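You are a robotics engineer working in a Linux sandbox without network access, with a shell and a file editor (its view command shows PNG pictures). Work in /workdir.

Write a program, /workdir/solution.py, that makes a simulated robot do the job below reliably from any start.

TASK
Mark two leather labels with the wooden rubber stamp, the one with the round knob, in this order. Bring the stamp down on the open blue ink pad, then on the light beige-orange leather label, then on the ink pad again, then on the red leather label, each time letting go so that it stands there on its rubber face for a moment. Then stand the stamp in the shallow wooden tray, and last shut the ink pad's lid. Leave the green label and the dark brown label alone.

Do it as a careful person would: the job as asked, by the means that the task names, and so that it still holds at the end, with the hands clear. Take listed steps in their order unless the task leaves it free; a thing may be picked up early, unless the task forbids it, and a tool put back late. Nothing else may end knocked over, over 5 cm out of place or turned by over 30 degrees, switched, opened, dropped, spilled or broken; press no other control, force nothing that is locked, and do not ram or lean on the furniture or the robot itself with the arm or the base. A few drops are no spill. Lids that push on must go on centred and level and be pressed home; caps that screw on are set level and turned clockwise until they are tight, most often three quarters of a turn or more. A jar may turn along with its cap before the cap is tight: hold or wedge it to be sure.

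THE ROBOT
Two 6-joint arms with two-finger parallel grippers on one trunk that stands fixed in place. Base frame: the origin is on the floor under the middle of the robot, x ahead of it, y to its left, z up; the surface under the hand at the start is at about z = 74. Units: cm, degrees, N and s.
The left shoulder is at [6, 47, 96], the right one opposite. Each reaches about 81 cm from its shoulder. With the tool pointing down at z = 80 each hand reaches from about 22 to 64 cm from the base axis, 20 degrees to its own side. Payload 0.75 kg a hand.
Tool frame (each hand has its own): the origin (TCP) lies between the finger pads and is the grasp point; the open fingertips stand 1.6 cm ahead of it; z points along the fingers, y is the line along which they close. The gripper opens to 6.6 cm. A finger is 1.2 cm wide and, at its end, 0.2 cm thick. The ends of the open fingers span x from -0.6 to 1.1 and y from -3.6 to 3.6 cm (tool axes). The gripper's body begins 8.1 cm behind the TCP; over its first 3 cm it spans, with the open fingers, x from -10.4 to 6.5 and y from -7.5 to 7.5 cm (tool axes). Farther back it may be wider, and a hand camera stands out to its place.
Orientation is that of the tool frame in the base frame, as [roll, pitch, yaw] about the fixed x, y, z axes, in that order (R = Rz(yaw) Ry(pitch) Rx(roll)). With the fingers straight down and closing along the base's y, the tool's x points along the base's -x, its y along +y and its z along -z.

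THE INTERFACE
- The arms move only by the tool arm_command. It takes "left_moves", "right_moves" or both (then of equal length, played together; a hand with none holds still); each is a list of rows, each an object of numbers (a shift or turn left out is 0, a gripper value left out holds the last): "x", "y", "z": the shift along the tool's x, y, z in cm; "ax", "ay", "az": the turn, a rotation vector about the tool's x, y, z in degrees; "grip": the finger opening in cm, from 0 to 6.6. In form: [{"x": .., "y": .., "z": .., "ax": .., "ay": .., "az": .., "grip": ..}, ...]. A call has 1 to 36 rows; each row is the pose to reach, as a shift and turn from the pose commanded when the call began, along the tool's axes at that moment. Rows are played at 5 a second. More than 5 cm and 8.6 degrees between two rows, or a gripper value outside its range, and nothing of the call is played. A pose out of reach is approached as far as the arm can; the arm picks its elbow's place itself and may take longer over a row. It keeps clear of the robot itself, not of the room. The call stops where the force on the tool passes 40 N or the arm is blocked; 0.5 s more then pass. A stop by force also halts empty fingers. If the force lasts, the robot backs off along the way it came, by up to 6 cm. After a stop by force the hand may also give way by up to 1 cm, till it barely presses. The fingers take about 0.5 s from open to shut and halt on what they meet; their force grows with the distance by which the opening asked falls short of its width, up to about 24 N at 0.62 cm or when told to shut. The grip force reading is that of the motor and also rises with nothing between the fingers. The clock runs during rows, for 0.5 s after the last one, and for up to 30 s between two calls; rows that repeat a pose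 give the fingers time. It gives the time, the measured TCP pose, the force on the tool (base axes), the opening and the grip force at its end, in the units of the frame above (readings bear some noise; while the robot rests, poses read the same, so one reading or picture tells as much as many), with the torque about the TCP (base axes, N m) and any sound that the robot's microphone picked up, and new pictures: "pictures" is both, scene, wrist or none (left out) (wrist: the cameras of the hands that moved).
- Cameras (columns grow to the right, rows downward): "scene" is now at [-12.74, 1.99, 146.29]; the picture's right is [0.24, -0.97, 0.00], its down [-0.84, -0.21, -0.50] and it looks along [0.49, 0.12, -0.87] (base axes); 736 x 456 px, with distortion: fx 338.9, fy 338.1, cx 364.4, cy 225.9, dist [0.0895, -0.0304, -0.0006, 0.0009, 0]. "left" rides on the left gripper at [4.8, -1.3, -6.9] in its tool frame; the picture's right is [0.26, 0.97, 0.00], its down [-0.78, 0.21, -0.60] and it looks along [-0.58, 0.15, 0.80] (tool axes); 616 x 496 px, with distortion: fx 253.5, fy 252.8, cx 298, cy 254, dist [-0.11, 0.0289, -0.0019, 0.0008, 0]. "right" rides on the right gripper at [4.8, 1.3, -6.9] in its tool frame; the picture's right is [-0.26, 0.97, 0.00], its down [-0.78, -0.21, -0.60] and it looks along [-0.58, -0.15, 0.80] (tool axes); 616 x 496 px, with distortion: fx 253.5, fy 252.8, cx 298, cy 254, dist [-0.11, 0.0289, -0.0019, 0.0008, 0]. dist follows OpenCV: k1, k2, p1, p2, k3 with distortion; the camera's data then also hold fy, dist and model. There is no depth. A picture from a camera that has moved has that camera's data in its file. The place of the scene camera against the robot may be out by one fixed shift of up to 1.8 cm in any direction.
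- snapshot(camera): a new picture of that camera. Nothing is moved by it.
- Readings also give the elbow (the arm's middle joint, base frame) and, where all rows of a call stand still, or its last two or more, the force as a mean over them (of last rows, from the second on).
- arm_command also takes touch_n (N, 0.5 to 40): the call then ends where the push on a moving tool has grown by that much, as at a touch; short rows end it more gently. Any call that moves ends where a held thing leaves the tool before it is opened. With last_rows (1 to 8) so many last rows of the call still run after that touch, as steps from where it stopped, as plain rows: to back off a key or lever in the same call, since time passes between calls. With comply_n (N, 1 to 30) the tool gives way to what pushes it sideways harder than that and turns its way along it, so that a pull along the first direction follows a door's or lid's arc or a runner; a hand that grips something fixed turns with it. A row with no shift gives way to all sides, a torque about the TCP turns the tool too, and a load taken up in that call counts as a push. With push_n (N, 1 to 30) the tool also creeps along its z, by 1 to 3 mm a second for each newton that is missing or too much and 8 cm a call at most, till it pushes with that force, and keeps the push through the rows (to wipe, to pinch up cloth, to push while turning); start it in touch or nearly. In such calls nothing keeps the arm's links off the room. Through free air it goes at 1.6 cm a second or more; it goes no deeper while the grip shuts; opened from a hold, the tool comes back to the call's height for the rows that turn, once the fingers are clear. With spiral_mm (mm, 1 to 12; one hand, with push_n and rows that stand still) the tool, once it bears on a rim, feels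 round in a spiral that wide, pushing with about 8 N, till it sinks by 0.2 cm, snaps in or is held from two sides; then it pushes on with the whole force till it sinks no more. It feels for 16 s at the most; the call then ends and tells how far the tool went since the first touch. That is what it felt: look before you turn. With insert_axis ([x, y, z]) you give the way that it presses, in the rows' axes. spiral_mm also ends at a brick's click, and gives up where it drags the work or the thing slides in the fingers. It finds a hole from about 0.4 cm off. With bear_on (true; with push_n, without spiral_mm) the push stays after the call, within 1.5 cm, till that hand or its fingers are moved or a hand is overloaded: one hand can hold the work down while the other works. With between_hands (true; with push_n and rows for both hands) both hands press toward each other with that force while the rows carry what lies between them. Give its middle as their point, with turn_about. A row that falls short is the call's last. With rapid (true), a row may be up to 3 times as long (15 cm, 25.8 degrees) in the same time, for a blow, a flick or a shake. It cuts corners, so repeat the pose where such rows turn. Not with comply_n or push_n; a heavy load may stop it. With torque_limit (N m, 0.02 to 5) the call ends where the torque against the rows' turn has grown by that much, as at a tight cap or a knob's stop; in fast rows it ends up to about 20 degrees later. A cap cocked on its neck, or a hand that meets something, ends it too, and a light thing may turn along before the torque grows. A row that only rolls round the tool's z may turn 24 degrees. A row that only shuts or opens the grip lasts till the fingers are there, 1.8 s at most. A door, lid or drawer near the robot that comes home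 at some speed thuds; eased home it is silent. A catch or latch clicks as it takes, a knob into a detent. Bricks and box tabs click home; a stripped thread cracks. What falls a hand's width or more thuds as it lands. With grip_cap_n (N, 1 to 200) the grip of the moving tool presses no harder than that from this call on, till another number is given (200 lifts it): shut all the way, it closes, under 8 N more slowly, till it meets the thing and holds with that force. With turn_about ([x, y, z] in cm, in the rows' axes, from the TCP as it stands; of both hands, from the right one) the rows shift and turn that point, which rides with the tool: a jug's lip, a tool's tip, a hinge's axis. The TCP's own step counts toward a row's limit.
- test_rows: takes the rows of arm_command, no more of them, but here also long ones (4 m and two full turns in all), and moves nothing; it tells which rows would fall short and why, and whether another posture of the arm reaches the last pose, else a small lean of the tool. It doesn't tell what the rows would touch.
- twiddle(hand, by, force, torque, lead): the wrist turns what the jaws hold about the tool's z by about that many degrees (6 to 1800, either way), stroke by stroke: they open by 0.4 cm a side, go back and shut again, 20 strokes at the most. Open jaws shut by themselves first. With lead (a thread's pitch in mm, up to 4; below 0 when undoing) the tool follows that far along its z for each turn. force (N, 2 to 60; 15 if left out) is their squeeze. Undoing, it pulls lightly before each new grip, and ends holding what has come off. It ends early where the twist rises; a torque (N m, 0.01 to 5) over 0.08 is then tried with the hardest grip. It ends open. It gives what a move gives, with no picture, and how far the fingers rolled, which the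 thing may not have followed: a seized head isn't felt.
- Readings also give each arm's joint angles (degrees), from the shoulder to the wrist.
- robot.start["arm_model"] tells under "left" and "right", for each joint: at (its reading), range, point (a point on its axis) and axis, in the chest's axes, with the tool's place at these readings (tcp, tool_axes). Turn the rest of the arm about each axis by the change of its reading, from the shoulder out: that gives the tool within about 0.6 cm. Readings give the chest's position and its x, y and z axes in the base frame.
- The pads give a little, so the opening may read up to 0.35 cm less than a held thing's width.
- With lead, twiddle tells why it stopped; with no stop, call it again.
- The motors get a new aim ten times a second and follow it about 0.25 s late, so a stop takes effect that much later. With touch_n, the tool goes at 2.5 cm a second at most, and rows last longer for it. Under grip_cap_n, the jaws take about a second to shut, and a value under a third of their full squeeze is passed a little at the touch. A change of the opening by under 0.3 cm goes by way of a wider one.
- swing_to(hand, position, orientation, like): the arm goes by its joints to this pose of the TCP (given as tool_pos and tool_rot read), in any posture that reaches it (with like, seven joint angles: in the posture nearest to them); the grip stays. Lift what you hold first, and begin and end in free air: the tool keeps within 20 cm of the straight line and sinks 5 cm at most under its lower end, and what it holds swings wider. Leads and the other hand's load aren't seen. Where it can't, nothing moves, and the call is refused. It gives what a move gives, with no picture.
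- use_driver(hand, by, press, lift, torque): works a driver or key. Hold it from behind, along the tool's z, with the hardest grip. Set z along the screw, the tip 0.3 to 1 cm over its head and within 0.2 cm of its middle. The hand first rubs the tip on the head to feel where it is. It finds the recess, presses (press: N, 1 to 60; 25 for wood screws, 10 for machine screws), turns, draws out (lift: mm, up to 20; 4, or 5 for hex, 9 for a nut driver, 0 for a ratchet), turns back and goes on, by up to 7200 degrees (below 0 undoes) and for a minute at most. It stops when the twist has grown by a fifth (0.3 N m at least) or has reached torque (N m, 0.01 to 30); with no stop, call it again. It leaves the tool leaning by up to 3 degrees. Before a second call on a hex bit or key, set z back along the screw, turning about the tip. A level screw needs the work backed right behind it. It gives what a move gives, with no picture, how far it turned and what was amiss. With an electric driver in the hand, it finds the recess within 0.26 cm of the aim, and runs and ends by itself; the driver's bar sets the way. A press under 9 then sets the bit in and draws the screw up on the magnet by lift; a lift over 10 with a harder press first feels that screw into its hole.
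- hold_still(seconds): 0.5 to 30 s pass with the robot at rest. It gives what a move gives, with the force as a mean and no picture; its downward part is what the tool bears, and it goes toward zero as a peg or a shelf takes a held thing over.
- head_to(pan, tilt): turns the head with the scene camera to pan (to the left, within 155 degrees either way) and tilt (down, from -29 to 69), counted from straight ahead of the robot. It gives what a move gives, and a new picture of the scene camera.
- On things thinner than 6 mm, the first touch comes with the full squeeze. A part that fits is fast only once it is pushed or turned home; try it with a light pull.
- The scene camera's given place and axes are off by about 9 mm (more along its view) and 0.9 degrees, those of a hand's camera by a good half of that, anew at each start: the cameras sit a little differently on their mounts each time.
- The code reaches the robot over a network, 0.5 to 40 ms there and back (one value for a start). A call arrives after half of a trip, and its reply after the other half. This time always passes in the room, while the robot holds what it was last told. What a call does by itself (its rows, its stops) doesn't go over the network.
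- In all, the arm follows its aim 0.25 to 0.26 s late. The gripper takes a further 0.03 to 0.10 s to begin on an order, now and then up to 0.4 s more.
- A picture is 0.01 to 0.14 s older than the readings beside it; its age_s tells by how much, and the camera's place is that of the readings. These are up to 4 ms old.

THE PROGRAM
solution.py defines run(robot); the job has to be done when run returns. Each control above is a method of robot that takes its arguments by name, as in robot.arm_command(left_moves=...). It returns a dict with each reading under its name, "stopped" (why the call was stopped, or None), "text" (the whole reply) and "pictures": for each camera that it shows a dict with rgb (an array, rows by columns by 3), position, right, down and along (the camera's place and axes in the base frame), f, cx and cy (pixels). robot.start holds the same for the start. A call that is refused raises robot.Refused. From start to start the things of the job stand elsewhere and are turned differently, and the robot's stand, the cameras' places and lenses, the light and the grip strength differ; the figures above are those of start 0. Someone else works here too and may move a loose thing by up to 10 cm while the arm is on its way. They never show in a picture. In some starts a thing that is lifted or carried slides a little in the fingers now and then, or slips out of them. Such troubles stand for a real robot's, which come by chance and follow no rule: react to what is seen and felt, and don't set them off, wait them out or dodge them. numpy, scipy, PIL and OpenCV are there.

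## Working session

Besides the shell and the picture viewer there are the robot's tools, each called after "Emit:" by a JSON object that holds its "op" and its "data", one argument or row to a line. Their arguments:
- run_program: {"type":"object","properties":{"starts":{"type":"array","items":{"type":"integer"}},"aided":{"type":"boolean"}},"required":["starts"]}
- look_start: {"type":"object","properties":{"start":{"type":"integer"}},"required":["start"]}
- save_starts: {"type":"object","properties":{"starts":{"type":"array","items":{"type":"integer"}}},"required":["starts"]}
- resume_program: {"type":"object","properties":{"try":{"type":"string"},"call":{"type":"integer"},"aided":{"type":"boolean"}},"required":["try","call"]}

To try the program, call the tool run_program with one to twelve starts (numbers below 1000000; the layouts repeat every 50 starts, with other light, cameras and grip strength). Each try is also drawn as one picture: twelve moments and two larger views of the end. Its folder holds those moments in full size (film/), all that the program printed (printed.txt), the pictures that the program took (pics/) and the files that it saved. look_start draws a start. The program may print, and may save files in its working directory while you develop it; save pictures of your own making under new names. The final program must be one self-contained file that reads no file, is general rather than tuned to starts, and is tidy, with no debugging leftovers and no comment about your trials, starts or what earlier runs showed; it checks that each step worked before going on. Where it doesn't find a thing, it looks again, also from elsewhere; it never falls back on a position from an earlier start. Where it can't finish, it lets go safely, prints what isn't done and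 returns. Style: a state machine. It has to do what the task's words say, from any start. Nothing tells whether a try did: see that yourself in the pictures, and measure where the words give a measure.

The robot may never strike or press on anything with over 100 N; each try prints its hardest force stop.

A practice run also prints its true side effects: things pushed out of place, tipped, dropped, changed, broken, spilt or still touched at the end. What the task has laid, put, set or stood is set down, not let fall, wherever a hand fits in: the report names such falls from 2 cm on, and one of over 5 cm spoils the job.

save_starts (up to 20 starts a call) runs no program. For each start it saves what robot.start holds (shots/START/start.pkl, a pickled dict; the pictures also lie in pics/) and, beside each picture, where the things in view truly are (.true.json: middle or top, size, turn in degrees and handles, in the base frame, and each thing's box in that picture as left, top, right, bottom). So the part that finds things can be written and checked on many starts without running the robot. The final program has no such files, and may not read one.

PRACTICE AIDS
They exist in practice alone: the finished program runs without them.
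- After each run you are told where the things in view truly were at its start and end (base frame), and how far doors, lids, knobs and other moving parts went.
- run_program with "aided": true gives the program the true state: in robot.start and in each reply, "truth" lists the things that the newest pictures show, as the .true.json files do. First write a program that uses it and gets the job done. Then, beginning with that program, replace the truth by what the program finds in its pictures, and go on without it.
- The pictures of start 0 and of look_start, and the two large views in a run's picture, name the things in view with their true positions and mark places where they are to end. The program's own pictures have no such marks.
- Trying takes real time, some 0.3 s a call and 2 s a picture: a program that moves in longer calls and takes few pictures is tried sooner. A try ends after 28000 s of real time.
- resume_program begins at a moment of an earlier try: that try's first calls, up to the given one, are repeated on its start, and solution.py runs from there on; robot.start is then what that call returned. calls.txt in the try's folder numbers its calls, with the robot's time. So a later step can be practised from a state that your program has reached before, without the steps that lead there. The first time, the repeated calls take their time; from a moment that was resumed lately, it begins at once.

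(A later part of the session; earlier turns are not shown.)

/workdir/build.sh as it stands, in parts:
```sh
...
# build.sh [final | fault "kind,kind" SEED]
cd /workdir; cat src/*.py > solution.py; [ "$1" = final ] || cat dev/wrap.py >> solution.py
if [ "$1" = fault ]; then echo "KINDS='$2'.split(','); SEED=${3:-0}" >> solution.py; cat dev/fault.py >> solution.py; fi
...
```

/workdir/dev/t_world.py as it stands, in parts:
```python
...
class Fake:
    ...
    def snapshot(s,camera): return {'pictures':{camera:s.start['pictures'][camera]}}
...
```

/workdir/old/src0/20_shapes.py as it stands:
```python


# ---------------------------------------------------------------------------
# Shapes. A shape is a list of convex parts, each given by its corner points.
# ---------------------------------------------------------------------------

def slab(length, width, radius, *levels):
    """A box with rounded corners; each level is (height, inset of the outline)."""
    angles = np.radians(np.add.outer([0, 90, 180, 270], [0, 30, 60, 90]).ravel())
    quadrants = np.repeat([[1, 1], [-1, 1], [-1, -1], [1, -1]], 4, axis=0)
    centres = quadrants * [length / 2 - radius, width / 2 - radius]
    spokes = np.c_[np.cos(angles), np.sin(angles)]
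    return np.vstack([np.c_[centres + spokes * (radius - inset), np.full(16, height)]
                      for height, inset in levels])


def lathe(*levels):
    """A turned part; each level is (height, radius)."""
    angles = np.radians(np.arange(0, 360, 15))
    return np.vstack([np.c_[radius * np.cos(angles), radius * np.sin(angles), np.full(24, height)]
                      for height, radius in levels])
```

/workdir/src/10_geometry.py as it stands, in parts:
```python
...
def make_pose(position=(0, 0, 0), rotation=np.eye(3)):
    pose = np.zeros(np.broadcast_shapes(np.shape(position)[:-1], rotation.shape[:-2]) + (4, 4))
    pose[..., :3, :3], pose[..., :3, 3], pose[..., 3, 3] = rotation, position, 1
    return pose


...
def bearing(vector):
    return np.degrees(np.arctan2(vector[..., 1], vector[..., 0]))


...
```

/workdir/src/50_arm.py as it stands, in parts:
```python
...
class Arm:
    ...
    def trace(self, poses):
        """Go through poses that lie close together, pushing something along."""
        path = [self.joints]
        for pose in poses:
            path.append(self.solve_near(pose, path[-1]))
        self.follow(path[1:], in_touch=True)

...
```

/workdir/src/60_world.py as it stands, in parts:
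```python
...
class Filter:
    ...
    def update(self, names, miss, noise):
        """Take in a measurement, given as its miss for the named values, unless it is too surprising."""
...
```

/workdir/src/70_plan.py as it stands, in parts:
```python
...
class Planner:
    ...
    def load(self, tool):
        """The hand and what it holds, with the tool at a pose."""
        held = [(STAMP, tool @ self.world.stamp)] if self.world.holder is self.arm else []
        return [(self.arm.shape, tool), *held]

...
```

```bash
cd /workdir && cat src/80_job.py
```

```text
# ---------------------------------------------------------------------------
# The job
# ---------------------------------------------------------------------------

STEPS = ("pad", "beige label", "pad", "red label", "tray")


class State(Enum):
    PREPARE = auto()
    SURVEY = auto()
    APPROACH = auto()
    GRASP = auto()
    HAND_OVER = auto()
    CARRY = auto()
    SET_DOWN = auto()
    LET_STAND = auto()
    PUT_ASIDE = auto()
    SHUT_LID = auto()
    CHECK_LID = auto()
    CHECK_TRAY = auto()
    RECOVER = auto()
    GIVE_UP = auto()
    DONE = auto()


def has_moved(before, after):
    return distance(before, after) > 1.5 or angle_between(before, after) > 12


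def place_words(name):
    return f"{'in' if name == 'tray' else 'on'} the {name}"


class Job:
    """The state machine. Each state has a method of its name, which returns the next state."""

    MOST_SETBACKS = 14
    MOST_REPEATS = 4
    MOST_STATES = 160

    def __init__(self, robot):
        self.link = Link(robot)
        self.arms = {side: Arm(self.link, side) for side in SIDES}
        self.world = World(self.link, self.arms)
        self.arm = self.arms["right"]
        self.step = 0
        self.plan = None
        self.setbacks = []

    def run(self):
        state = State.PREPARE
        for count in itertools.count():
            try:
                state = getattr(self, state.name.lower())()
            except Setback as setback:
                print(f"{state.name}: {setback}")
                repeats = self.setbacks.count((self.step, str(setback)))
                self.setbacks.append((self.step, str(setback)))
                state = State.RECOVER if repeats < self.MOST_REPEATS else State.GIVE_UP
            if state is State.DONE:
                return
            if len(self.setbacks) > self.MOST_SETBACKS or count > self.MOST_STATES:
                state = State.GIVE_UP

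    @property
    def station(self):
        return STEPS[self.step]

    @property
    def planner(self):
        return Planner(self.world, self.arm)

    # States

    def prepare(self):
        """Look over the table with all cameras, and take the hands aside."""
        self.link.call("head_to", pan=3, tilt=50)
        for arm in self.arms.values():
            if arm.opening < OPEN - 0.1:
                arm.grip(OPEN)
        for camera in CAMERAS:
            self.world.look(camera, set(SHAPES) - self.world.known)
        self._park(*self.arms.values())
        self.world.look("scene", SHAPES)
        return State.SURVEY

    def survey(self):
        """Find what is needed and not known, and take up the job where it stands."""
        if not self._find(*{"pad", "stamp", *STEPS[self.step:]} - self.world.known):
            return State.GIVE_UP
        if self.step == len(STEPS):
            return State.SHUT_LID if self.world.lid_angle else State.CHECK_LID
        return State.CARRY if self.world.holder else State.APPROACH

    def approach(self):
        """Bring a hand before the knob, and see that the stamp is still there."""
        world = self.world
        if STATIONS[self.station] is ON_LABEL and not self._stamp_on("pad"):
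            self.step -= 1  # a stamp that has stood elsewhere needs fresh ink
        planned = world.pose("stamp")
        if not self._face_stamp(self.station):
            world.known.remove("stamp")
            raise Setback(f"no hand can take the stamp to the {self.station}")
        if not self._sees("stamp") or has_moved(planned, world.pose("stamp")):
            return State.SURVEY
        return State.GRASP

    def grasp(self):
        """Shut the fingers on the knob, and lift."""
        self._take_hold(self.plan.grasp)
        self.arm.glide(shifted(self.arm.pose, (HOVER + 0.5) * UP))
        self._check_hold()
        return State.HAND_OVER if self.plan.seat is None else State.CARRY

    def hand_over(self):
        """Hold the stamp out, and let the other hand take it by the block."""
        giver, taker = self.arm, self.planner.other
        meeting = self.planner.meeting(self.station)
        if meeting.seat is None:
            return State.PUT_ASIDE
        taker.grip(AJAR)
        self._travel(giver, meeting.seat @ inv(self.world.stamp))
        self._check_hold()
        self.arm = taker
        self._travel(taker, backed_off(self.world.pose("stamp") @ meeting.grasp))
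        if "stamp" not in self.world.look(taker.side, {"stamp"}):
            raise Setback("the other hand does not see the stamp")
        self._take_hold(meeting.grasp)
        self._let_go(giver)
        self._park(giver)
        self._check_hold()
        return State.CARRY

    def carry(self):
        """Take the stamp close to its station, and look at both."""
        if not self._choose_seat():
            return State.HAND_OVER
        planned = self._seated_tool()
        self._travel(self.arm, self.planner.lookout(self.station, planned))
        if self.station not in self._check_hold(self.station) and not self._find(self.station):
            return State.SURVEY
        return State.CARRY if has_moved(planned, self._seated_tool()) else State.SET_DOWN

    def set_down(self):
        """Hold the stamp level over its seat, and lower it till it bears."""
        if not self._choose_seat():
            return State.HAND_OVER
        arm, planned = self.arm, self._seated_tool()
        self._travel(arm, shifted(planned, HOVER * UP))
        arm.settle(shifted(planned, 1.2 * UP))
        for _ in range(3):
            seen = self._check_hold(self.station)
            planned, earlier = self._seated_tool(), planned
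            if has_moved(planned, earlier):
                arm.glide(shifted(arm.pose, HOVER * UP))
                return State.CARRY
            arm.settle(shifted(planned, 0.8 * UP))
            if "stamp" in seen and distance(planned, earlier) < 0.4:
                break
        arm.lower(planned)
        self._check_hold()
        miss = origin(self.world.pose("stamp")) - origin(self._seat())
        if miss[2] > 0.45 + 0.1 * min(len(self.setbacks), 4):  # the leeway grows, in case the height is misjudged
            raise Setback("the stamp stopped above its seat")
        if norm(miss[:2]) > 0.6 * STATIONS[self.station].near or not self._stamp_on(self.station):
            raise Setback("the stamp came down off its seat")
        return State.LET_STAND

    def let_stand(self):
        """Let go, draw back, and see that the stamp stands where it should."""
        self._let_go(self.arm)
        self.link.call("hold_still", seconds=1.0)
        seen = self.world.look(self.arm.side, {"stamp", self.station})
        if self.station not in seen:  # it is under the stamp, unless it shows elsewhere
            self.world.look("scene", {self.station})
        if not self._find(*{"stamp"} - seen) or not self._stamp_on(self.station):
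            raise Setback(f"the stamp does not stand {place_words(self.station)}")
        print(f"The stamp stood {place_words(self.station)}.")
        self.step += 1
        return State.SURVEY

    def put_aside(self):
        """Put the stamp down on a bare patch of the table."""
        self._park(self.planner.other)
        tool = self.planner.bare_patch() @ inv(self.world.stamp)
        self._travel(self.arm, shifted(tool, HOVER * UP))
        self.arm.lower(tool)
        self._let_go(self.arm)
        self._sees("stamp")
        return State.SURVEY

    def shut_lid(self):
        """Push the lid over from behind."""
        world = self.world
        self.arm, stroke = self._best_arm(Planner.lid_stroke)
        if stroke.tools is None:
            self._find("pad")
            raise Setback("no hand can get behind the lid")
        arm, planned = self.arm, world.pose("pad")
        self._clear_the_way()
        self._travel(arm, shifted(planned @ stroke.tools[len(stroke.tools) // 2], 7 * UP))
        if not self._find("pad") or has_moved(planned, world.pose("pad")):
            return State.SURVEY
        arm.grip(0.0)
        self._travel(arm, shifted(world.pose("pad") @ stroke.tools[0], 6 * UP))
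        world.look(arm.side, {"pad"})
        if has_moved(planned, world.pose("pad")):
            return State.SURVEY
        first, *rest = world.pose("pad") @ stroke.tools
        arm.settle(first)
        arm.trace(rest)
        world.lid_angle = 0
        arm.glide(shifted(backed_off(arm.pose), 4 * UP), stride=2.0)
        arm.grip(AJAR)
        return State.CHECK_LID

    def check_lid(self):
        """See that the lid is shut."""
        if not any(self.world.measure_lid(camera) for camera in self._viewpoints()):
            return State.GIVE_UP
        if self.world.lid_angle:
            raise Setback("the lid is not shut")
        print("The ink pad's lid is shut.")
        return State.CHECK_TRAY

    def check_tray(self):
        """See that the stamp still stands in the tray, and take the hands clear."""
        if "stamp" not in self.world.look("scene", {"stamp"}):
            self._face_stamp("tray")
            self._find("stamp")
        if not self._stamp_on("tray"):
            self.step = STEPS.index("tray")
            raise Setback("the stamp no longer stands in the tray")
        self._park(*self.arms.values())
        print("The job is done.")
        return State.DONE

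    def recover(self):
        """Get the working hand free, and find out what became of the stamp."""
        world = self.world
        self.link.call("hold_still", seconds=1.0)
        dropped = world.holder and world.holder.opening < 1.0
        if dropped:
            self._let_go(world.holder)
        low = origin(self.arm.pose)[2] < TABLE_Z + 12
        if world.holder is self.arm:
            self.arm.glide(shifted(self.arm.pose, 1.5 * low * UP))
        elif world.holder or low:
            self._let_go(self.arm)
        if world.holder:
            self.arm = world.holder
            self._park(self.planner.other)
            self._check_hold()
        elif dropped:
            self._sees("stamp")
        else:
            world.look(self.arm.side, {"stamp"})
        return State.SURVEY

    def give_up(self):
        """Let go safely, and tell what is left to do."""
        self.arm = self.world.holder or self.arm
        for put_down in (self.put_aside, self._put_down_here):
            with suppress(Setback):
                if self.world.holder:
                    put_down()
        for arm in self.arms.values():
            with suppress(Setback):
                self._park(arm)
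        left = [f"standing the stamp {place_words(name)}" for name in STEPS[self.step:]]
        print("Not done:", ", ".join([*left, "seeing the ink pad's lid shut"]))
        return State.DONE

    # Moving

    def _travel(self, arm, tool):
        planner, goal = Planner(self.world, arm), arm.solve(tool)
        for _ in range(2):
            with suppress(FellShort):  # as it may where the wrist passes through straight
                arm.follow(planner.route(goal))
                return
        arm.follow(planner.route(goal))

    def _park(self, *arms):
        for arm in arms:
            rest = make_pose([33, 46 * arm.outward, 98], tool_rotation(-50 * arm.outward, 0))
            if distance(arm.pose, rest) > 4:
                self._travel(arm, rest)

    def _clear_the_way(self):
        self._park(self.planner.other)
        if abs(self.arm.opening - AJAR) > 0.3:
            self.arm.grip(AJAR)

    def _face_stamp(self, station):
        """Choose hand and grasp for taking the stamp to a station, go before it, and tell whether any will do."""
        self.arm, self.plan = self._best_arm(lambda planner: planner.transfer(station))
        if self.plan.grasp is None:
            return False
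        self._clear_the_way()
        self._travel(self.arm, backed_off(self.world.pose("stamp") @ self.plan.grasp))
        return True

    def _take_hold(self, grasp):
        """Centre the working hand on a grasp by sight, and shut its fingers."""
        world, arm = self.world, self.arm
        for _ in range(3):
            planned = world.pose("stamp")
            arm.settle(planned @ grasp)
            if "stamp" not in world.look(arm.side, {"stamp"}) or has_moved(planned, world.pose("stamp")):
                raise Setback("the stamp is not between the fingers")
            if distance(arm.pose, world.pose("stamp") @ grasp) < 0.3:
                break
        arm.grip(0.0)
        if not 2.2 < arm.opening < 3.5:
            raise Setback("the fingers missed the stamp")
        world.hand_stamp_to(arm)

    def _let_go(self, arm):
        if self.world.holder is arm:
            self.world.hand_stamp_to(None)
        arm.grip(AJAR)
        arm.glide(backed_off(arm.pose))

    def _put_down_here(self):
        lowest = min(apply(self.world.pose("stamp"), part)[:, 2].min() for part in STAMP.parts)
        with suppress(Setback):
            self.arm.lower(shifted(self.arm.pose, (TABLE_Z + 2.0 - lowest) * UP), most=2.6)
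        self._let_go(self.arm)

    # Choosing

    def _best_arm(self, make_plan):
        plans = {arm: make_plan(Planner(self.world, arm)) for arm in self.arms.values()}
        arm = min(plans, key=lambda arm: plans[arm].cost + 0.5 * (arm is not self.arm))
        return arm, plans[arm]

    def _choose_seat(self):
        self.plan = self.planner.delivery(self.station, inv(self.world.stamp)[None], slack=7)
        return self.plan.seat is not None

    def _seat(self):
        return self.world.pose(self.station) @ self.plan.seat

    def _seated_tool(self):
        return self._seat() @ inv(self.world.stamp)

    # Looking

    def _viewpoints(self):
        """Bring one camera after another into place, and name it."""
        yield self.arm.side
        yield "scene"
        with suppress(Setback):
            self.arm.glide(shifted(backed_off(self.arm.pose), 7 * UP), stride=2.0)
            yield self.arm.side
        self._park(*self.arms.values())
        yield "scene"
        for place, heading in (([30, 26, 98], -30), ([46, 22, 98], -20), ([34, 14, 98], -80), ([44, 6, 98], -40)):
            for arm in self.arms.values():
                if arm is not self.world.holder:
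                    self._travel(arm, make_pose(np.multiply(place, [1, arm.outward, 1]),
                                                tool_rotation(heading * arm.outward, 0)))
                    yield arm.side
                    self._park(arm)

    def _find(self, *names):
        """Look for things till all have been seen, and tell whether they have."""
        missing, viewpoints = set(names), self._viewpoints()
        while missing and (camera := next(viewpoints, None)):
            missing -= self.world.look(camera, missing)
        self._park(self.planner.other)
        self.world.known -= missing
        for name in missing:
            print(f"The {name} was not found.")
        return not missing

    def _sees(self, name):
        """Look for a thing with the working hand; if it isn't seen, its place is forgotten."""
        if name not in self.world.look(self.arm.side, {name}):
            self.world.known.discard(name)
        return name in self.world.known

    def _check_hold(self, *wanted):
        """See how the stamp sits in the fingers, and name the things seen."""
        if self.arm.opening < 1.0:
            raise Setback("the stamp has left the fingers")
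        return self.world.look(self.arm.side, {"stamp", *wanted})

    def _stamp_on(self, name):
        if not {"stamp", name} <= self.world.known:
            return False
        stamp, station = inv(self.world.pose(name)) @ self.world.pose("stamp"), STATIONS[name]
        return norm((origin(stamp) - station.seat)[:2]) < station.near and lean(stamp[:3, 2]) < 8


def run(robot):
    Job(robot).run()
```

```bash
cd /workdir && cat src/50_arm.py; cat dev/wrap.py; sed -n 60,125p src/20_shapes.py
```

```text
# ---------------------------------------------------------------------------
# The arms
# ---------------------------------------------------------------------------

class Link:
    """The robot's controls and its newest readings."""

    def __init__(self, robot):
        self.robot, self.readings = robot, robot.start

    def call(self, control, **arguments):
        try:
            reply = getattr(self.robot, control)(**arguments)
        except self.robot.Refused as refusal:
            raise Setback(f"{control} was refused: {refusal}") from refusal
        self.readings = {**self.readings, **reply}
        return reply


def overreach(joints):
    """By how much postures lie beyond the range in which the arm works well."""
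    _, rise, bend, roll, pitch, spin = np.moveaxis(joints, -1, 0)
    return np.max([rise - 72, 22 - bend, bend - 155, np.abs(roll) - 78, np.abs(roll) - 2.5 * np.abs(pitch),
                   12 - np.abs(pitch), np.abs(pitch - 10) - 105, np.abs(spin) - 160], axis=0)


def strain(joints, slack=0.0):
    """A cost that grows as postures get awkward, and is infinite for those out of range."""
    _, _, bend, roll, pitch, spin = np.moveaxis(joints, -1, 0)
    cost = (2 * ramp(bend, 55, 15) ** 2 + 1.5 * ramp(np.abs(pitch), 35, 5) ** 2
            + (roll / 60) ** 2 + (spin / 110) ** 2)
    excess = overreach(joints)
    return np.where(excess > slack, np.inf, cost + np.maximum(excess, 0))


class Arm:
    """One arm. Its joint angles are the true ones, as far as the cameras have shown their offsets."""

    FRICTION = np.array([0.18, 1.05, 0.48, 0.08, 0.3, 0.15])
    SAG = np.array([0.0, 0.4, 0.0, 0.0, 0.2, 0.0])
    LIMITS = np.array([[-170, -60, 14, -80, -98, -168], [170, 95, 170, 80, 120, 168]])
    ROWS_A_CALL = 22

    def __init__(self, link, side):
        self.link, self.side = link, side
        self.outward = 1 if side == "left" else -1
        model = link.readings["arm_model"][side]
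        points = np.add(model["point"], link.readings["chest position"])
        self.shoulder = points[1]
        self.lengths = [norm(points[3] - points[1]), norm(points[5] - points[3]),
                        norm(np.subtract(model["tcp"], model["point"][5]))]
        sense = np.sign(model["axis"][0][2])
        self.senses = np.array([sense, 1, 1, sense, 1, sense])
        self.zeros = (lean(points[3] - points[1]) - model["at"][1]) * np.array([0, 1, -1, 0, 0, 0])
        self.lag_rising, self.lag_falling = self.SAG - self.FRICTION, self.SAG + self.FRICTION
        self.offsets = np.zeros(6)
        self.commanded = self.reading

    @property
    def reading(self):
        rotation = Rotation.from_euler("xyz", self.link.readings[self.side + "_tool_rot"], degrees=True)
        return make_pose(self.link.readings[self.side + "_tool_pos"], rotation.as_matrix())

    @property
    def joints(self):
        """The joint angles, made finer by the reading of the tool's position."""
        joints = np.delete(self.link.readings[self.side + "_joint angles"], 2) * self.senses + self.zeros
        gains = self._jacobian(joints)[:3]
        miss = origin(self.reading) - origin(self.forward(joints))
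        return joints + gains.T @ np.linalg.solve(gains @ gains.T + 0.01 * np.eye(3), miss) + self.offsets

    @property
    def pose(self):
        return self.forward(self.joints)

    @property
    def opening(self):
        return self.link.readings[self.side + "_gripper_width"]

    @property
    def shape(self):
        return hand_shape(round(self.opening, 1))

    def forward(self, joints):
        swivel, rise, bend, roll, pitch, spin = np.moveaxis(joints, -1, 0)
        upper = rot_z(swivel) @ rot_y(rise)
        fore = upper @ rot_y(bend)
        tool = fore @ rot_z(roll) @ rot_y(pitch) @ rot_z(spin)
        reach = sum(link[..., 2] * length for link, length in zip((upper, fore, tool), self.lengths))
        return make_pose(self.shoulder + reach, tool)

    def _jacobian(self, joints):
        return difference(self.forward(joints + 0.01 * np.eye(6)), self.forward(joints)).T / 0.01

    def solve(self, poses):
        """Joint angles for tool poses; where one is too far, those of the stretched arm."""
        upper, fore, hand = self.lengths
        wrist = origin(poses) - hand * poses[..., :3, 2] - self.shoulder
        span = np.clip(norm(wrist, axis=-1), 5, upper + fore - 0.01)
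        bend = np.degrees(np.arccos((span ** 2 - upper ** 2 - fore ** 2) / (2 * upper * fore)))
        rise = lean(wrist) - np.degrees(np.arccos((span ** 2 + upper ** 2 - fore ** 2) / (2 * upper * span)))
        rest = rot_y(-rise - bend) @ rot_z(-bearing(wrist)) @ poses[..., :3, :3]
        roll = wrap(bearing(rest[..., 2]), 180)
        rest = rot_z(-roll) @ rest
        pitch = bearing(rest[..., [2, 0], 2])
        spin = bearing((rot_y(-pitch) @ rest)[..., 0])
        return np.stack([bearing(wrist), rise, bend, roll, pitch, spin], axis=-1)

    def solve_near(self, pose, joints):
        """Joint angles for a pose, found from nearby ones; at a joint's limit, the tool's turn gives way."""
        weights = 1 / np.array([0.05, 0.05, 0.05, 1, 1, 1, 100, 100, 100, 12, 100, 100])
        return least_squares(lambda angles: weights * np.r_[difference(self.forward(angles), pose), angles - joints],
                             np.clip(joints, *self.LIMITS),
                             lambda angles: weights[:, None] * np.r_[self._jacobian(angles), np.eye(6)],
                             bounds=self.LIMITS, xtol=1e-5, ftol=1e-5).x

    def between(self, first, last, stride):
        """Postures on the straight way between two, for rows of at most stride."""
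        travel = distance(self.forward(first), self.forward(last)) / stride
        rows = int(np.ceil(max(1, travel, np.abs(last - first).max() / (2 + 2 * stride))))
        return list(np.linspace(first, last, rows + 1)[1:])

    def _play(self, poses, **grip):
        steps = []
        for before, pose in zip([self.commanded, *poses], poses):
            change = difference(pose, before)
            count = int(max(norm(change[:3]) / 4.6, norm(change[3:]) / 7.5)) + 1
            steps += [nudged(before, change * (k + 1) / count) for k in range(count)]
        for first in range(0, len(steps), self.ROWS_A_CALL):
            batch = np.array(steps[first:first + self.ROWS_A_CALL])
            rows = [dict(zip(("x", "y", "z", "ax", "ay", "az"), row), **grip)
                    for row in difference(inv(self.commanded) @ batch, np.eye(4)).tolist()]
            reply = self.link.call("arm_command", **{self.side + "_moves": rows})
            self.commanded = self.reading
            if reply["stopped"]:
                raise Setback(f"the {self.side} arm was stopped: {reply['stopped']}")
            if "out of reach" in reply["text"]:
                raise FellShort(f"the {self.side} arm fell short")
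            self.commanded = batch[-1]

    def _aim(self, joints, ways):
        """The pose to command so that joints which move these ways come to rest at the angles."""
        lag = (self.lag_rising * (1 + ways) + self.lag_falling * (1 - ways)) / 2
        return self.forward(joints - self.offsets - lag)

    def follow(self, path, in_touch=False):
        """Go through postures, leading the joints by their lag, which is learnt in free air."""
        ways = np.clip(np.diff([self.joints, *path], axis=0) / 0.05, -1, 1)
        self._play(self._aim(np.array(path), ways))
        if not in_touch:
            miss = np.clip(self.joints - path[-1], -0.6, 0.6) * (np.abs(ways[-1]) == 1)
            self.lag_rising = self.lag_rising + miss * (0.5 + 0.25 * ways[-1])
            self.lag_falling = self.lag_falling + miss * (0.5 - 0.25 * ways[-1])

    def glide(self, pose, stride=1.0, in_touch=False):
        """Go a short way."""
        joints = self.joints
        self.follow(self.between(joints, self.solve_near(pose, joints), stride), in_touch)

    def trace(self, poses):
        """Go through poses that lie close together, pushing something along."""
        path = [self.joints]
        for pose in poses:
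            path.append(self.solve_near(pose, path[-1]))
        self.follow(path[1:], in_touch=True)

    def settle(self, pose):
        """Go a short way, and make up for what is missing."""
        for _ in range(3):
            self.glide(pose)
            if distance(self.pose, pose) < 0.2:
                break

    def relax(self):
        """Stop pushing, and stay put."""
        self._play([self._aim(self.joints, 0)])

    def grip(self, opening):
        self.relax()
        self._play([self.commanded] * 3, grip=opening)

    def lower(self, pose, most=2.0):
        """Go down to a pose and on, till something bears the hand and it presses lightly."""
        spoke = origin(pose) - self.shoulder
        downward = np.r_[spoke[:2] * spoke[2] / (spoke[:2] @ spoke[:2]), -1]  # the arc along which the shoulder gives
        self.glide(shifted(pose, 0.25 * UP), stride=0.4, in_touch=True)
        for depth in np.arange(0.1, most, 0.3):
            before = origin(self.pose)[2]
            aim = shifted(pose, depth * downward)
            self.glide(aim, in_touch=True)
            height = origin(self.pose)[2]
            if before - height < 0.12 and height - origin(aim)[2] > 0.55:
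                self.relax()
                return
        raise Setback("nothing bore the stamp where it should have")




# ---- development logging (not part of the final program) ----
import pickle, traceback, copy as _cp, time as _time
np.set_printoptions(precision=2, suppress=True, linewidth=220)
_LOG = []; _LOOKS = []; _T = open('trace.txt', 'w')
def _p(*a): print(*a, file=_T, flush=True)
_call = Link.call
def _call2(self, control, **kw):
    r = _call(self, control, **kw); _LOG.append((control, kw, r))
    for l in r['text'].split('\n'):
        if 'heard' in l or 'reach' in l: _p('     !!', len(_LOG), l[:300])
    if r.get('stopped'): _p('     !! stopped', len(_LOG), r['stopped'])
    return r
Link.call = _call2
_look = World.look
def _look2(self, camera, wanted=()):
    before = _cp.deepcopy(dict(filter=(self.filter.state, self.filter.covariance), known=self.known, lid_angle=self.lid_angle, stamp=self.stamp))
    self._notes = []
    seen = _look(self, camera, wanted); r = _LOG[-1][2]; v = self.views[camera]
    rd = {k: x for k, x in self.link.readings.items() if k not in ('pictures', 'truth')}
    _LOOKS.append(dict(call=len(_LOG), camera=camera, wanted=set(wanted), before=before, holder=self.holder and self.holder.side, picture=r['pictures'][camera], readings=rd, truth=r.get('truth'), seen=seen, pose=v.pose, error=self.filter.value(camera), poses={n: self.pose(n) for n in self.known}))
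    line = f"  look {len(_LOOKS)-1} c{len(_LOG)} {camera} {' '.join(self._notes)} err {self.filter.value(camera)[-6:].round(1)}"
    if 'stamp' in seen and camera != 'scene':
        h = inv(self.arms[camera].pose) @ self.pose('stamp'); line += f" knob {apply(h, KNOB)} lean {lean(self.pose('stamp')[:3,2]):.1f} z {self.pose('stamp')[2,3]:.2f}"
    st = [t for t in r.get('truth') or [] if t['name'] == 'rubber stamp']
    if st and 'stamp' in self.known: line += f" | true {st[0]['centre']} tilt {st[0]['tilt']} d {apply(self.pose('stamp'), KNOB) - st[0]['handles'][0]}"
    _p(line)
    I = np.clip(v.image[..., ::-1] * 220, 0, 255).astype(np.uint8).copy()
    for n in self.known:
        for q in v.outline(self.shape(n), self.pose(n), 200)[1]:
            if np.abs(q).max() < 5000: cv2.circle(I, tuple(np.round(q).astype(int)), 0, (0, 255, 0) if n in seen else (255, 0, 255), -1)
    cv2.imwrite(f'look{len(_LOOKS)-1:02d}.jpg', I if camera == 'scene' else I[::-1, ::-1])
    return seen
World.look = _look2
def _note(fn, tag):
    def g(self, camera, name, *a, **k):
        m = fn(self, camera, name, *a, **k)
        if m.visible > .25 or tag: self._notes.append(f"{tag}{name[:2]}{m.visible*9.9:.0f}/{m.support*100:.0f}")
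        return m
    return g
World._track = _note(World._track, ''); World._seek = _note(World._seek, 'S:')
def _state(name):
    fn = getattr(Job, name)
    def g(self):
        _p(f"{name.upper()} step {self.step} c{len(_LOG)} t{self.link.readings['time_s']} {self.arm.side} q {self.arm.joints.round(0)} w {self.arm.opening}")
        try: return fn(self)
        except Setback as e: _p('  SETBACK', e); raise
    setattr(Job, name, g)
for _s in State:
    if _s is not State.DONE: _state(_s.name.lower())
_follow = Arm.follow
def _follow2(self, path, in_touch=False):
    _follow(self, path, in_touch); d = difference(self.pose, self.forward(path[-1]))
    _p(f"    move c{len(_LOG)} {self.side} n{len(path)} to {origin(self.pose).round(1)} miss {d[:3]} {norm(d[3:]):.1f} dq {(self.joints - path[-1]).round(1)} F {self.link.readings[self.side + '_force']}")
Arm.follow = _follow2
_on = Job._stamp_on
def _on2(self, name, **a):
    r = _on(self, name, **a)
    if 'stamp' in self.world.known:
        s = inv(self.world.pose(name)) @ self.world.pose('stamp'); line = f"  on {name} {r} {origin(s)} yaw {wrap(bearing(s[:,0]),180):.0f} lean {lean(s[:3,2]):.1f}"
        st = [t for t in _LOOKS[-1]['truth'] or [] if t['name'] == 'rubber stamp']
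        if st:
            c = [t for l in _LOOKS[::-1] for t in l['truth'] if t['name'] in ('leather label', 'ink pad', 'label tray') and 'centre' in t and norm(np.subtract(t['centre'], st[0]['centre'])[:2]) < 4.5]
            if c: line += f" | TRUE {np.subtract(st[0]['centre'], c[0]['centre'])[:2]} foot {st[0]['foot_top_z'][0]} yaw {wrap(st[0]['yaw'] - c[0]['yaw'], 180)} tilt {st[0]['tilt']}"
        _p(line)
    return r
Job._stamp_on = _on2
def run(robot):
    t0 = _time.time()
    try: Job(robot).run()
    except Exception: traceback.print_exc(); _p(traceback.format_exc())
    finally:
        print('looks', len(_LOOKS), 'calls', len(_LOG), 'real', round(_time.time() - t0))
        for l in _LOOKS: l['picture'] = dict(l['picture'], rgb=cv2.imencode('.png', l['picture']['rgb'])[1])
        pickle.dump(dict(looks=_LOOKS, calls=[(c, k, {a: b for a, b in r.items() if a != 'pictures'}) for c, k, r in _LOG]), open('log.pkl', 'wb'))
    return Shape("wood or rubber" if fallen else "wood",
                 slab(6.2, 3.02, 0.3, (0.0 if fallen else 0.52, 0.16), (0.61, 0), (1.49, 0), (1.78, 0.29)),
                 lathe((1.78, 0.88), (3.54, 0.69)),
                 lathe((3.54, 0.69), (4.8, 1.17), (5.7, 1.55), (6.3, 1.58), (6.9, 1.46), (7.4, 0.93), (7.82, 0.05)),
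                 telling=telling)


def tray_shape():
    """A floor and four rims."""
    side, end = grid([-7.4, 7.4], [4.25, 5.0], [0, 1.4]), grid([6.75, 7.5], [-4.9, 4.9], [0, 1.4])
    return Shape("wood", grid([-7, 7], [-4.5, 4.5], [-0.1, 0]), side, end, side * [1, -1, 1], end * [-1, 1, 1],
                 envelope=slab(15.05, 10.05, 0.85, (0, 0.2), (1.25, 0), (1.4, 0.16)))


@lru_cache
def pad_shape(lid_angle):
    """The ink pad's case, its lid and the lid's tab."""
    hinge = make_pose(HINGE, rot_x(-lid_angle))
    return Shape("blue", slab(11.0, 7.2, 0.6, (0, 0), (0.95, 0)),
                 apply(hinge, slab(10.92, 7.0, 0.47, (0, 0), (0.49, 0)) - [0, 3.85, 0]),
                 apply(hinge, grid([-1.37, 1.37], [-7.0, -LID_LENGTH], [0.32, 0.5])))


def finger_pair(opening, *sections):
    """Two fingers; each section is (z, span in x, span in y from the gripping face)."""
    finger = np.vstack([grid(x, y, [z]) for z, x, y in sections]) + [0, opening / 2, 0]
    return finger, finger * [1, -1, 1]


@lru_cache
def hand_shape(opening):
    """Fingers, their rail, the camera, its bracket and the wrist, in tool axes."""
    fingers = finger_pair(opening, (1.5, [-0.2, 0.9], [-0.1, 0.2]), (-4.0, [-2.2, 2.0], [0, 2.4]),
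                          (-8.0, [-2.8, 2.8], [0, 2.9]))
    return Shape("black", *fingers, grid([-2.8, 2.8], [-7.6, 7.6], [-8.1, -14.0]),
                 np.vstack([grid([2.8, 4.5], [-3.5, 3.5], [-6.0]), grid([2.8, 6.6], [-3.5, 3.5], [-8.5, -12])]),
                 grid([-11.5, 0], [-3.0, 3.0], [-10.0, -18.5]), grid([-3.2, 3.2], [-3.2, 3.2], [-14.0, -24.0]))


HINGE = np.array([0.0, 3.7, 1.2])
LID_LENGTH = 8.34
LID_OPEN = 115
KNOB = np.array([0.0, 0.0, 6.1])
LABEL = slab(4.8, 2.6, 0.5, (0, 0), (0.27, 0))
STAMP, FALLEN_STAMP = stamp_shape(fallen=False), stamp_shape(fallen=True)
STAMP_LYING = np.array([make_pose([0, 3.9, 1.57], rot_x(90)), make_pose([-3.8, 0, 3.4], rot_y(107))])
STAMP_FOOT = Shape("wood", grid([-3.1, 3.1], [-1.6, 1.6], [0, 1.8]))
SHAPES = {
    "pad": pad_shape(LID_OPEN),
    "tray": tray_shape(),
    "stamp": STAMP,
    "red label": Shape("red", LABEL),
    "green label": Shape("green", LABEL),
    "brown label": Shape("brown", LABEL),
    "beige label": Shape("wood", LABEL),
    "row counter": Shape("pink", slab(8.4, 6.4, 1.4, (0.1, 0.1), (0.3, 0), (1.5, 0), (1.9, 0.3))),
}
FINGERTIPS = Shape("black", *finger_pair(OPEN, (1.47, [-0.12, 0.84], [-0.1, 0.06]),
                                         (-1.6, [-1.18, 1.47], [0.18, 1.33])),
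                   telling=lambda points: points[:, 2] > -1.5)
ROBOT_BASE = Shape("black", grid([-20, 17.5], [-70, 70], [TABLE_Z, 83.6]))
CLUTTER = Shape("white", grid([0, 100], [-100, 100], [0, TABLE_Z + 1.0]))
```

```bash
cd /workdir && grep -n -A14 "^SHUT_LID" runs/022_start200/trace.txt | cut -c1-220; for s in 201 202 203 204; do grep -A12 "^SHUT_LID" runs/022_start$s/trace.txt | grep move | cut -c1-220; echo; done
cat > dev/t_lidpush.py <<'E'
# how far did the pad move over the lid stroke, and which stroke was it
import sys,glob,pickle,numpy as np
sys.path.insert(0,'/workdir')
ns={}; exec(''.join(open(f).read() for f in sorted(glob.glob('/workdir/src/*.py'))),ns); globals().update(ns)
np.set_printoptions(precision=1,suppress=True,linewidth=200)
for d in sorted(glob.glob('/workdir/runs/'+sys.argv[1])):
    try: G=pickle.load(open(d+'/log.pkl','rb')); T=open(d+'/trace.txt').read().split('\n')
    except Exception as e: continue
    i=[k for k,x in enumerate(T) if x.startswith('CHECK_LID')]
    if not i: continue
    b=[int(x.split()[1]) for x in T[:i[0]] if x.startswith('  look')][-1]
    L=G['looks']; P=L[b]['poses']['pad']; Q=L[-1]['poses']['pad']; side=L[b]['camera']; c=L[b]['call']
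    rel=np.linalg.inv(P)@Q
    calls=G['calls'][c:]; k=[j for j,x in enumerate(calls) if x[0]=='arm_command' and len(list(x[1].values())[0])>12][0]
    r0,r=calls[k-1][2],calls[k][2]
    def pose(r): return np.linalg.inv(P)@make_pose(r[side+'_tool_pos'],Rotation.from_euler('xyz',r[side+'_tool_rot'],degrees=True).as_matrix())
    t=pose(r)
    print(d.split('/')[-1],side,'pad moved',rel[:2,3],f'yaw {bearing(rel[:,0]):.0f}','| end',t[:3,3],'x',t[:3,0].round(2),'z',t[:3,2].round(2),'lid',L[b]['before']['lid_angle'],'pad at',P[:2,3],f'{bearing(P[:,0]):.0f}')
E
export OMP_NUM_THREADS=1 OPENBLAS_NUM_THREADS=1; python dev/t_lidpush.py '0[012][0-9]*' 2>&1 | tail -130
```

```text
169:SHUT_LID step 5 c168 t201.5 left q [-11.  23. 132.  77. -30. -39.] w 5.04
170-    move c169 left n20 to [48.8 10.5 89.6] miss [ 0.12  0.47 -0.4 ] 0.8 dq [ 0.4  0.2  0.3  0.2  0.2 -0.1] F [-16.6, 13.8, -1.4]
171-  look 46 c170 left pa9/100 gr7/97 be7/100 err [-0.2  0.2 -0.4  0.5 -2.3 -1.3]
172-    move c173 left n3 to [48.3 17.2 87.6] miss [ 0.06  0.26 -0.26] 0.7 dq [ 0.2  0.4 -0.2  0.2  0.4 -0.3] F [18.1, -11.5, -2.7]
173-  look 47 c174 left pa5/90 re10/98 gr10/100 be10/100 pa5/88 err [-0.3  0.2 -0.3  0.2 -2.2 -1. ]
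174-    move c175 left n6 to [48.1 17.  81.9] miss [-0.06 -0.07  0.05] 0.4 dq [-0.   0.1 -0.4 -0.2  0.6  0.1] F [3.2, -1.2, 5.4]
175-     !! 176 heard: thud
176-    move c176 left n20 to [49.1  4.9 80.5] miss [0.13 0.01 0.01] 0.6 dq [-0.1  0.3 -0.6  0.7  0.4 -0.4] F [-19.5, 19.6, 1.6]
177-    move c177 left n6 to [48.7  5.5 90.4] miss [ 0.13  0.02 -0.45] 0.5 dq [-0.   0.7 -0.6  0.4  0.2 -0.3] F [-0.4, -0.5, -8.7]
178-CHECK_LID step 5 c179 t221.6 left q [-44.  59.  34.  -1.  77.  13.] w 5.06
179-  look 48 c180 left pa10/0 pa10/0 S:pa9/90 err [-0.3  0.1 -0.3  0.2 -2.2 -1. ]
180-CHECK_TRAY step 5 c180 t221.6 left q [-44.  59.  34.  -1.  77.  13.] w 5.06
181-  look 49 c181 scene pa10/98 tr9/95 re10/100 gr10/100 br10/98 be10/100 st10/80 err [ 0.2  0.7  0.9 -0.8 -0.7 -0.1]
182-  on tray True [-0.03  1.23  0.2 ] yaw 19 lean 0.1
183-    move c182 left n21 to [32.9 46.1 98.3] miss [-0.05  0.09  0.33] 1.7 dq [ 0.3 -1.4  0.7 -0.1 -0.9  0.8] F [11.1, -1.9, 2.1]
    move c157 right n8 to [33.   2.  89.7] miss [-0.17 -0.02 -0.38] 0.8 dq [-0.1  0.1  0.4  0.8 -0.3 -0.4] F [1.2, 4.7, -7.4]
    move c161 right n4 to [28.7  7.3 88. ] miss [-0.1  -0.17  0.17] 0.2 dq [ 0.  -0.6  0.7  0.1 -0.1  0.1] F [-9.1, -25.5, -2.0]
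    move c163 right n7 to [28.9  7.4 81.7] miss [ 0.09  0.01 -0.14] 0.2 dq [-0.   0.3 -0.4 -0.1  0.2  0.2] F [1.7, 4.5, 6.1]
    move c164 right n20 to [36.2 -1.9 80.7] miss [-0.27  0.07  0.26] 0.3 dq [ 0.2 -0.5  0.5  0.2 -0.1 -0. ] F [1.3, 3.1, 6.0]
    move c165 right n6 to [35.5 -2.4 91.4] miss [-0.06  0.15  0.22] 0.4 dq [ 0.1 -0.1 -0.2  0.2  0.  -0.2] F [0.5, -0.8, -8.7]

    move c194 left n16 to [35.1  3.7 89.6] miss [ 0.49  0.54 -0.46] 1.3 dq [ 0.4  0.2  0.4  1.2 -0.2 -0.4] F [-11.7, 15.6, -1.9]
    move c198 left n3 to [42.   4.1 87.7] miss [ 0.47  0.5  -0.1 ] 0.6 dq [ 0.6  0.2 -0.3  0.2  0.5  0.3] F [-16.4, 16.9, -2.2]
    move c200 left n7 to [41.6  3.9 81.6] miss [ 0.02  0.26 -0.21] 0.7 dq [ 0.1  0.3 -0.2  0.2  0.6 -0.1] F [4.2, -4.0, 3.0]
    move c201 left n1 to [41.4  3.6 82. ] miss [-0.11 -0.01  0.14] 0.1 dq [-0.1 -0.2  0.1  0.   0.2 -0.1] F [14.9, -16.0, -5.7]
    move c202 left n20 to [29.6  2.9 80.6] miss [ 0.28 -0.01  0.17] 0.9 dq [ 0.  -0.2  0.   0.9 -0.4 -0.4] F [2.2, -2.3, 6.1]
    move c203 left n6 to [29.6  3.7 91.5] miss [ 0.12 -0.06  0.45] 0.9 dq [-0.2 -0.5 -0.1  0.7 -0.1 -0.3] F [-0.1, -1.9, -8.3]

    move c147 left n15 to [40.7 14.4 89.7] miss [ 0.03  0.21 -0.3 ] 0.8 dq [-0.   0.3  0.   0.6  0.2 -0.2] F [-12.5, 12.2, -2.2]
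    move c151 left n4 to [34.  15.4 88.2] miss [ 0.13 -0.04  0.36] 0.6 dq [-0.1 -0.4 -0.2  0.6  0.2 -0.7] F [11.9, -13.2, -2.5]
    move c153 left n7 to [33.9 15.6 81.6] miss [ 0.05  0.1  -0.22] 0.9 dq [-0.1  0.4 -0.1  0.9  0.1 -0.3] F [2.2, -4.8, 6.5]
    move c154 left n1 to [33.9 15.6 81.8] miss [ 0.09  0.1  -0.01] 0.8 dq [-0.1 -0.   0.1  0.8 -0.1 -0.1] F [8.4, -10.8, -7.5]
    move c155 left n20 to [46.  13.  80.4] miss [ 0.14 -0.17 -0.01] 0.1 dq [-0.1  0.3 -0.6  0.   0.2 -0. ] F [-14.5, 10.5, 2.9]
    move c156 left n6 to [45.4 13.6 90.8] miss [ 0.07  0.03 -0.1 ] 0.3 dq [ 0.   0.1 -0.   0.2 -0.1  0.1] F [-2.4, 2.6, -8.6]

    move c145 right n29 to [ 32.9 -45.8  98.5] miss [-0.05  0.15  0.48] 1.5 dq [-0.4 -1.1  0.1  1.  -0.1 -0.8] F [13.7, 1.9, 0.0]
    move c146 left n21 to [36.5  1.1 89.9] miss [ 0.05 -0.02 -0.13] 0.5 dq [-0.1  0.3 -0.4  0.5  0.3 -0.2] F [-11.6, 18.6, -0.9]
    move c150 left n4 to [42.9  2.5 88. ] miss [-0.39 -0.15  0.14] 0.5 dq [-0.4 -0.1 -0.2  0.1  0.6 -0.8] F [-18.4, 19.9, -2.2]
    move c152 left n7 to [43.4  2.5 82. ] miss [ 0.05 -0.12  0.18] 0.2 dq [-0.1  0.1 -0.5  0.1  0.3 -0.3] F [3.7, -4.3, 4.6]
    move c153 left n1 to [43.3  2.7 81.5] miss [ 0.03  0.07 -0.38] 0.4 dq [ 0.2  0.1  0.6 -0.4 -0.9  0.2] F [10.8, -14.3, -3.7]
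    move c154 left n1 to [43.3  2.8 81.6] miss [ 0.    0.2  -0.23] 0.3 dq [ 0.2  0.1  0.3 -0.1 -0.1  0.2] F [-5.3, 4.1, -7.4]
    move c155 left n20 to [31.7 -0.1 80.8] miss [ 0.29 -0.11  0.31] 0.6 dq [ 0.1 -0.1 -0.4  0.5  0.1 -0.1] F [2.1, -3.1, 5.3]
    move c156 left n6 to [31.4  0.7 90.9] miss [-0.07 -0.08 -0.24] 0.4 dq [-0.1  0.2  0.1  0.1 -0.3  0.3] F [-1.2, 1.5, -7.7]

016_start107 left pad moved [-0.  0.] yaw 0 | end [ 0.3 -0.9  6.1] x [-0. -1. -0.] z [ 0.  0. -1.] lid 115 pad at [38.  15.1] -98
016_start113 left pad moved [-0. -0.] yaw -0 | end [-0.1 -1.1  6.2] x [-0.1  1.  -0.1] z [ 0.  -0.1 -1. ] lid 115 pad at [36.3  6. ] -5
016_start118 left pad moved [ 0. -0.] yaw -0 | end [-0.5 -1.4  6.5] x [-0. -1.  0.] z [-0. -0. -1.] lid 115 pad at [38.3  6.6] 125
017_start110 left pad moved [ 0. -0.] yaw 0 | end [-1.3 -1.3  6.6] x [ 1. -0. -0.] z [-0. -0. -1.] lid 115 pad at [31.4  9.4] 118
017_start115 left pad moved [ 0. -0.] yaw -0 | end [ 0.1 -0.1  6.3] x [-0.2  1.  -0.2] z [-0.  -0.2 -1. ] lid 115 pad at [40.   5.1] -8
017_start116 left pad moved [-0. -0.] yaw -0 | end [ 0.6 -1.2  6.6] x [ 0. -1.  0.] z [ 0. -0. -1.] lid 115 pad at [38.8 16.6] -173
017_start125 left pad moved [-0. -0.] yaw 0 | end [-0.2 -2.3  6.3] x [-0.1  1.  -0.2] z [ 0.1 -0.2 -1. ] lid 115 pad at [39.1  6.3] -0
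018_start154 left pad moved [-0.  0.] yaw 0 | end [-0.8 -0.8  5.9] x [-0. -1.  0.] z [-0.  0. -1.] lid 115 pad at [32.8  0.2] -78
018_start157 left pad moved [0. 0.] yaw 0 | end [ 0.6 -1.1  5.9] x [-0. -1. -0.] z [ 0.  0. -1.] lid 115 pad at [38.1 15.3] -98
018_start160 left pad moved [0. 0.] yaw 0 | end [-1.1 -1.1  6.4] x [ 1. -0. -0.] z [-0. -0. -1.] lid 115 pad at [31.6  9.5] 118
018_start164 left pad moved [0. 0.] yaw 0 | end [-0.4 -1.4  6.7] x [ 0.9  0.2 -0.3] z [-0.3 -0.  -0.9] lid 115 pad at [41.1  9.1] 180
018_start166 left pad moved [ 0. -0.] yaw -0 | end [ 0.8 -1.4  6.5] x [ 0. -1.  0.] z [ 0. -0. -1.] lid 115 pad at [38.8 16.5] -173
018_start175 left pad moved [ 0. -0.] yaw 0 | end [ 0.2 -2.1  6.5] x [-0.1  1.  -0.2] z [ 0.1 -0.2 -1. ] lid 115 pad at [39.3  6.3] 0
018_start182 right pad moved [-0. -0.] yaw 0 | end [ 0.5 -1.   6.2] x [ 0.6  0.8 -0.3] z [-0.2 -0.2 -0.9] lid 115 pad at [45.8  3.2] -165
018_start183 left pad moved [0. 0.] yaw -0 | end [-0.1 -1.6  6.5] x [ 0.2  1.  -0.2] z [-0.  -0.2 -1. ] lid 115 pad at [38.8  3.6] 92
019_start159 right pad moved [0.  0.1] yaw -0 | end [ 5.  -0.7  5.4] x [ 0.9 -0.2 -0.5] z [-0.5  0.1 -0.9] lid 115 pad at [46.5  4.9] -108
019_start167 right pad moved [-0.  0.] yaw 0 | end [ 0.5 -1.   6.5] x [-0.1  1.  -0.1] z [ 0.1 -0.1 -1. ] lid 115 pad at [38.2  0.9] 93
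019_start169 left pad moved [-0.2  0.2] yaw -0 | end [-1.  -1.8  6.2] x [-0.9 -0.  -0.5] z [ 0.5  0.1 -0.9] lid 115 pad at [41.9  4.4] -100
019_start171 left pad moved [0. 0.] yaw -0 | end [ 0.1 -2.   6.1] x [-0.2  1.  -0.2] z [ 0.1 -0.2 -1. ] lid 115 pad at [34.1  9.5] -3
022_start200 left pad moved [-1.5 -7.4] yaw 2 | end [-0.3 -0.7  6.3] x [-0.5  0.9 -0.1] z [ 0.1 -0.1 -1. ] lid 115 pad at [48.9  6.3] 4
022_start201 right pad moved [-0.   0.1] yaw 0 | end [-0.  -0.5  6.7] x [-1.  -0.  -0.2] z [ 0.2  0.  -1. ] lid 115 pad at [35.6 -1. ] 39
022_start202 left pad moved [0. 0.] yaw -0 | end [ 0.2 -1.3  6.5] x [-1.   0.1 -0.2] z [ 0.2  0.  -1. ] lid 115 pad at [30.8  3. ] -86
022_start203 left pad moved [-0. -0.] yaw 0 | end [ 0.6 -1.4  6.4] x [ 0.5  0.8 -0.1] z [-0.1 -0.1 -1. ] lid 115 pad at [44.4 13.5] 79
022_start204 left pad moved [0. 0.] yaw -0 | end [-0.4 -1.2  6.5] x [-1.   0.  -0.1] z [ 0.1  0.  -1. ] lid 115 pad at [32.8  0.4] -78
022_start205 right pad moved [-0.  0.] yaw -0 | end [-0.5 -1.   6.4] x [1. 0. 0.] z [ 0.  0. -1.] lid 115 pad at [32.7  0.1] -161
022_start206 right pad moved [ 0. -0.] yaw -0 | end [-0.  -2.4  7. ] x [ 0.7 -0.  -0.7] z [-0.7  0.1 -0.7] lid 115 pad at [48.8  7.9] -120
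022_start208 left pad moved [-0.  0.] yaw 0 | end [-1.5 -0.6  6.4] x [ 1.  -0.  -0.1] z [-0.1 -0.1 -1. ] lid 115 pad at [39.7 10.6] 131
022_start209 right pad moved [ 0. -0.] yaw 0 | end [ 2.  -0.7  6.4] x [ 0.8 -0.3 -0.6] z [-0.6  0.2 -0.8] lid 115 pad at [46.6  5. ] -108
022_start210 left pad moved [ 0. -0.] yaw 0 | end [-1.4 -1.3  6.6] x [ 1.   0.  -0.1] z [-0.1 -0.  -1. ] lid 115 pad at [31.3  9.4] 118
022_start220 left pad moved [ 0. -0.] yaw 0 | end [-0.  -1.7  6.5] x [-0.7  0.6 -0.4] z [ 0.3 -0.2 -0.9] lid 115 pad at [46.3  1.6] 3
022_start236 left pad moved [-0. -0.] yaw -0 | end [ 0.3 -1.3  6. ] x [ 0.5  0.8 -0.1] z [-0.  -0.1 -1. ] lid 115 pad at [32.4  8.2] 67
```

```bash
cd /workdir && python - <<'E'
import pickle
G=pickle.load(open('runs/022_start200/log.pkl','rb'))
calls=[(c,k) for c,k,r in G['calls'][175:179]]
for c,k,r in G['calls'][174:179]: print(c, len(list(k.values())[0]), r['text'][:400].replace('\n',' | '))
open('solution.py','w').write(f'''
CALLS={calls!r}
def show(robot,tag):
    r=robot.snapshot(camera="scene")
    print(tag,[t for t in r["truth"] if "pad" in t["name"]], r.get("left_tool_pos"))
def run(robot):
    show(robot,"before")
    for i,(c,k) in enumerate(CALLS):
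        r=getattr(robot,c)(**k); print([l for l in r["text"].split("\\n") if "heard" in l])
        show(robot,176+i)
''')
E
```

```text
arm_command 6 time_s: 212.6 | left_tool_pos: [47.49, 17.56, 81.8] | left_tool_rot: [-178.7, 7.8, 123.1] | left_force: [3.2, -1.2, 5.4] | left_ft_torque: [0.21, 0.27, -0.01] | left_gripper_width: 0.0 | left_gripper_force: 16.7 | left_joint angles: [33.7, 36.4, 0.0, 83.6, 5.3, 53.5, -26.3] | left_elbow: [24.67, 34.54, 116.13] | right_tool_pos: [32.36, -46.02, 98.14] | right_tool_rot: [-179.5, 1.3, -129.6] | right_force: [3.6, 0.4, -1.
arm_command 20 time_s: 217.2 | left_tool_pos: [48.63, 5.58, 80.35] | left_tool_rot: [-180.0, 7.6, 123.0] | left_force: [-19.5, 19.6, 1.6] | left_ft_torque: [-0.27, -0.18, -0.01] | left_gripper_width: 0.0 | left_gripper_force: 16.3 | left_joint angles: [43.6, 55.1, 0.0, 50.7, 1.9, 66.9, -14.1] | left_elbow: [26.24, 27.55, 108.49] | right_tool_pos: [32.38, -46.0, 98.15] | right_tool_rot: [-179.5, 1.4, -129.6] | right_force: [3.3, 0.0, 
arm_command 6 time_s: 218.9 | left_tool_pos: [48.24, 6.27, 90.32] | left_tool_rot: [179.8, 7.1, 123.1] | left_force: [-0.4, -0.5, -8.7] | left_ft_torque: [-0.3, -0.16, -0.04] | left_gripper_width: 0.0 | left_gripper_force: 17.5 | left_joint angles: [43.5, 48.0, 0.0, 44.9, 1.4, 80.1, -13.6] | left_elbow: [25.02, 28.8, 111.78] | right_tool_pos: [32.38, -46.01, 98.16] | right_tool_rot: [-179.4, 1.4, -129.6] | right_force: [3.5, 0.2, -1
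arm_command 1 time_s: 219.7 | left_tool_pos: [48.4, 6.29, 90.29] | left_tool_rot: [179.4, 7.5, 123.0] | left_force: [16.4, -13.6, 3.5] | left_ft_torque: [0.15, 0.29, -0.01] | left_gripper_width: 0.0 | left_gripper_force: 16.9 | left_joint angles: [43.5, 47.9, 0.0, 45.2, 1.1, 79.5, -13.7] | left_elbow: [25.02, 28.8, 111.78] | right_tool_pos: [32.38, -46.01, 98.16] | right_tool_rot: [-179.4, 1.4, -129.6] | right_force: [2.7, 0.3, -0.6
arm_command 3 time_s: 221.6 | left_tool_pos: [48.33, 6.24, 90.21] | left_tool_rot: [179.5, 7.5, 123.1] | left_force: [6.5, -6.9, 2.1] | left_mean force: [3.93, -3.83, 0.98] | left_ft_torque: [0.16, 0.01, 0.02] | left_gripper_width: 5.06 | left_gripper_force: 0.0 | left_joint angles: [43.5, 47.9, 0.0, 45.4, 1.3, 79.4, -13.6] | left_elbow: [25.02, 28.8, 111.78] | right_tool_pos: [32.38, -46.01, 98.17] | right_tool_rot: [-179.4, 1.4, -
```

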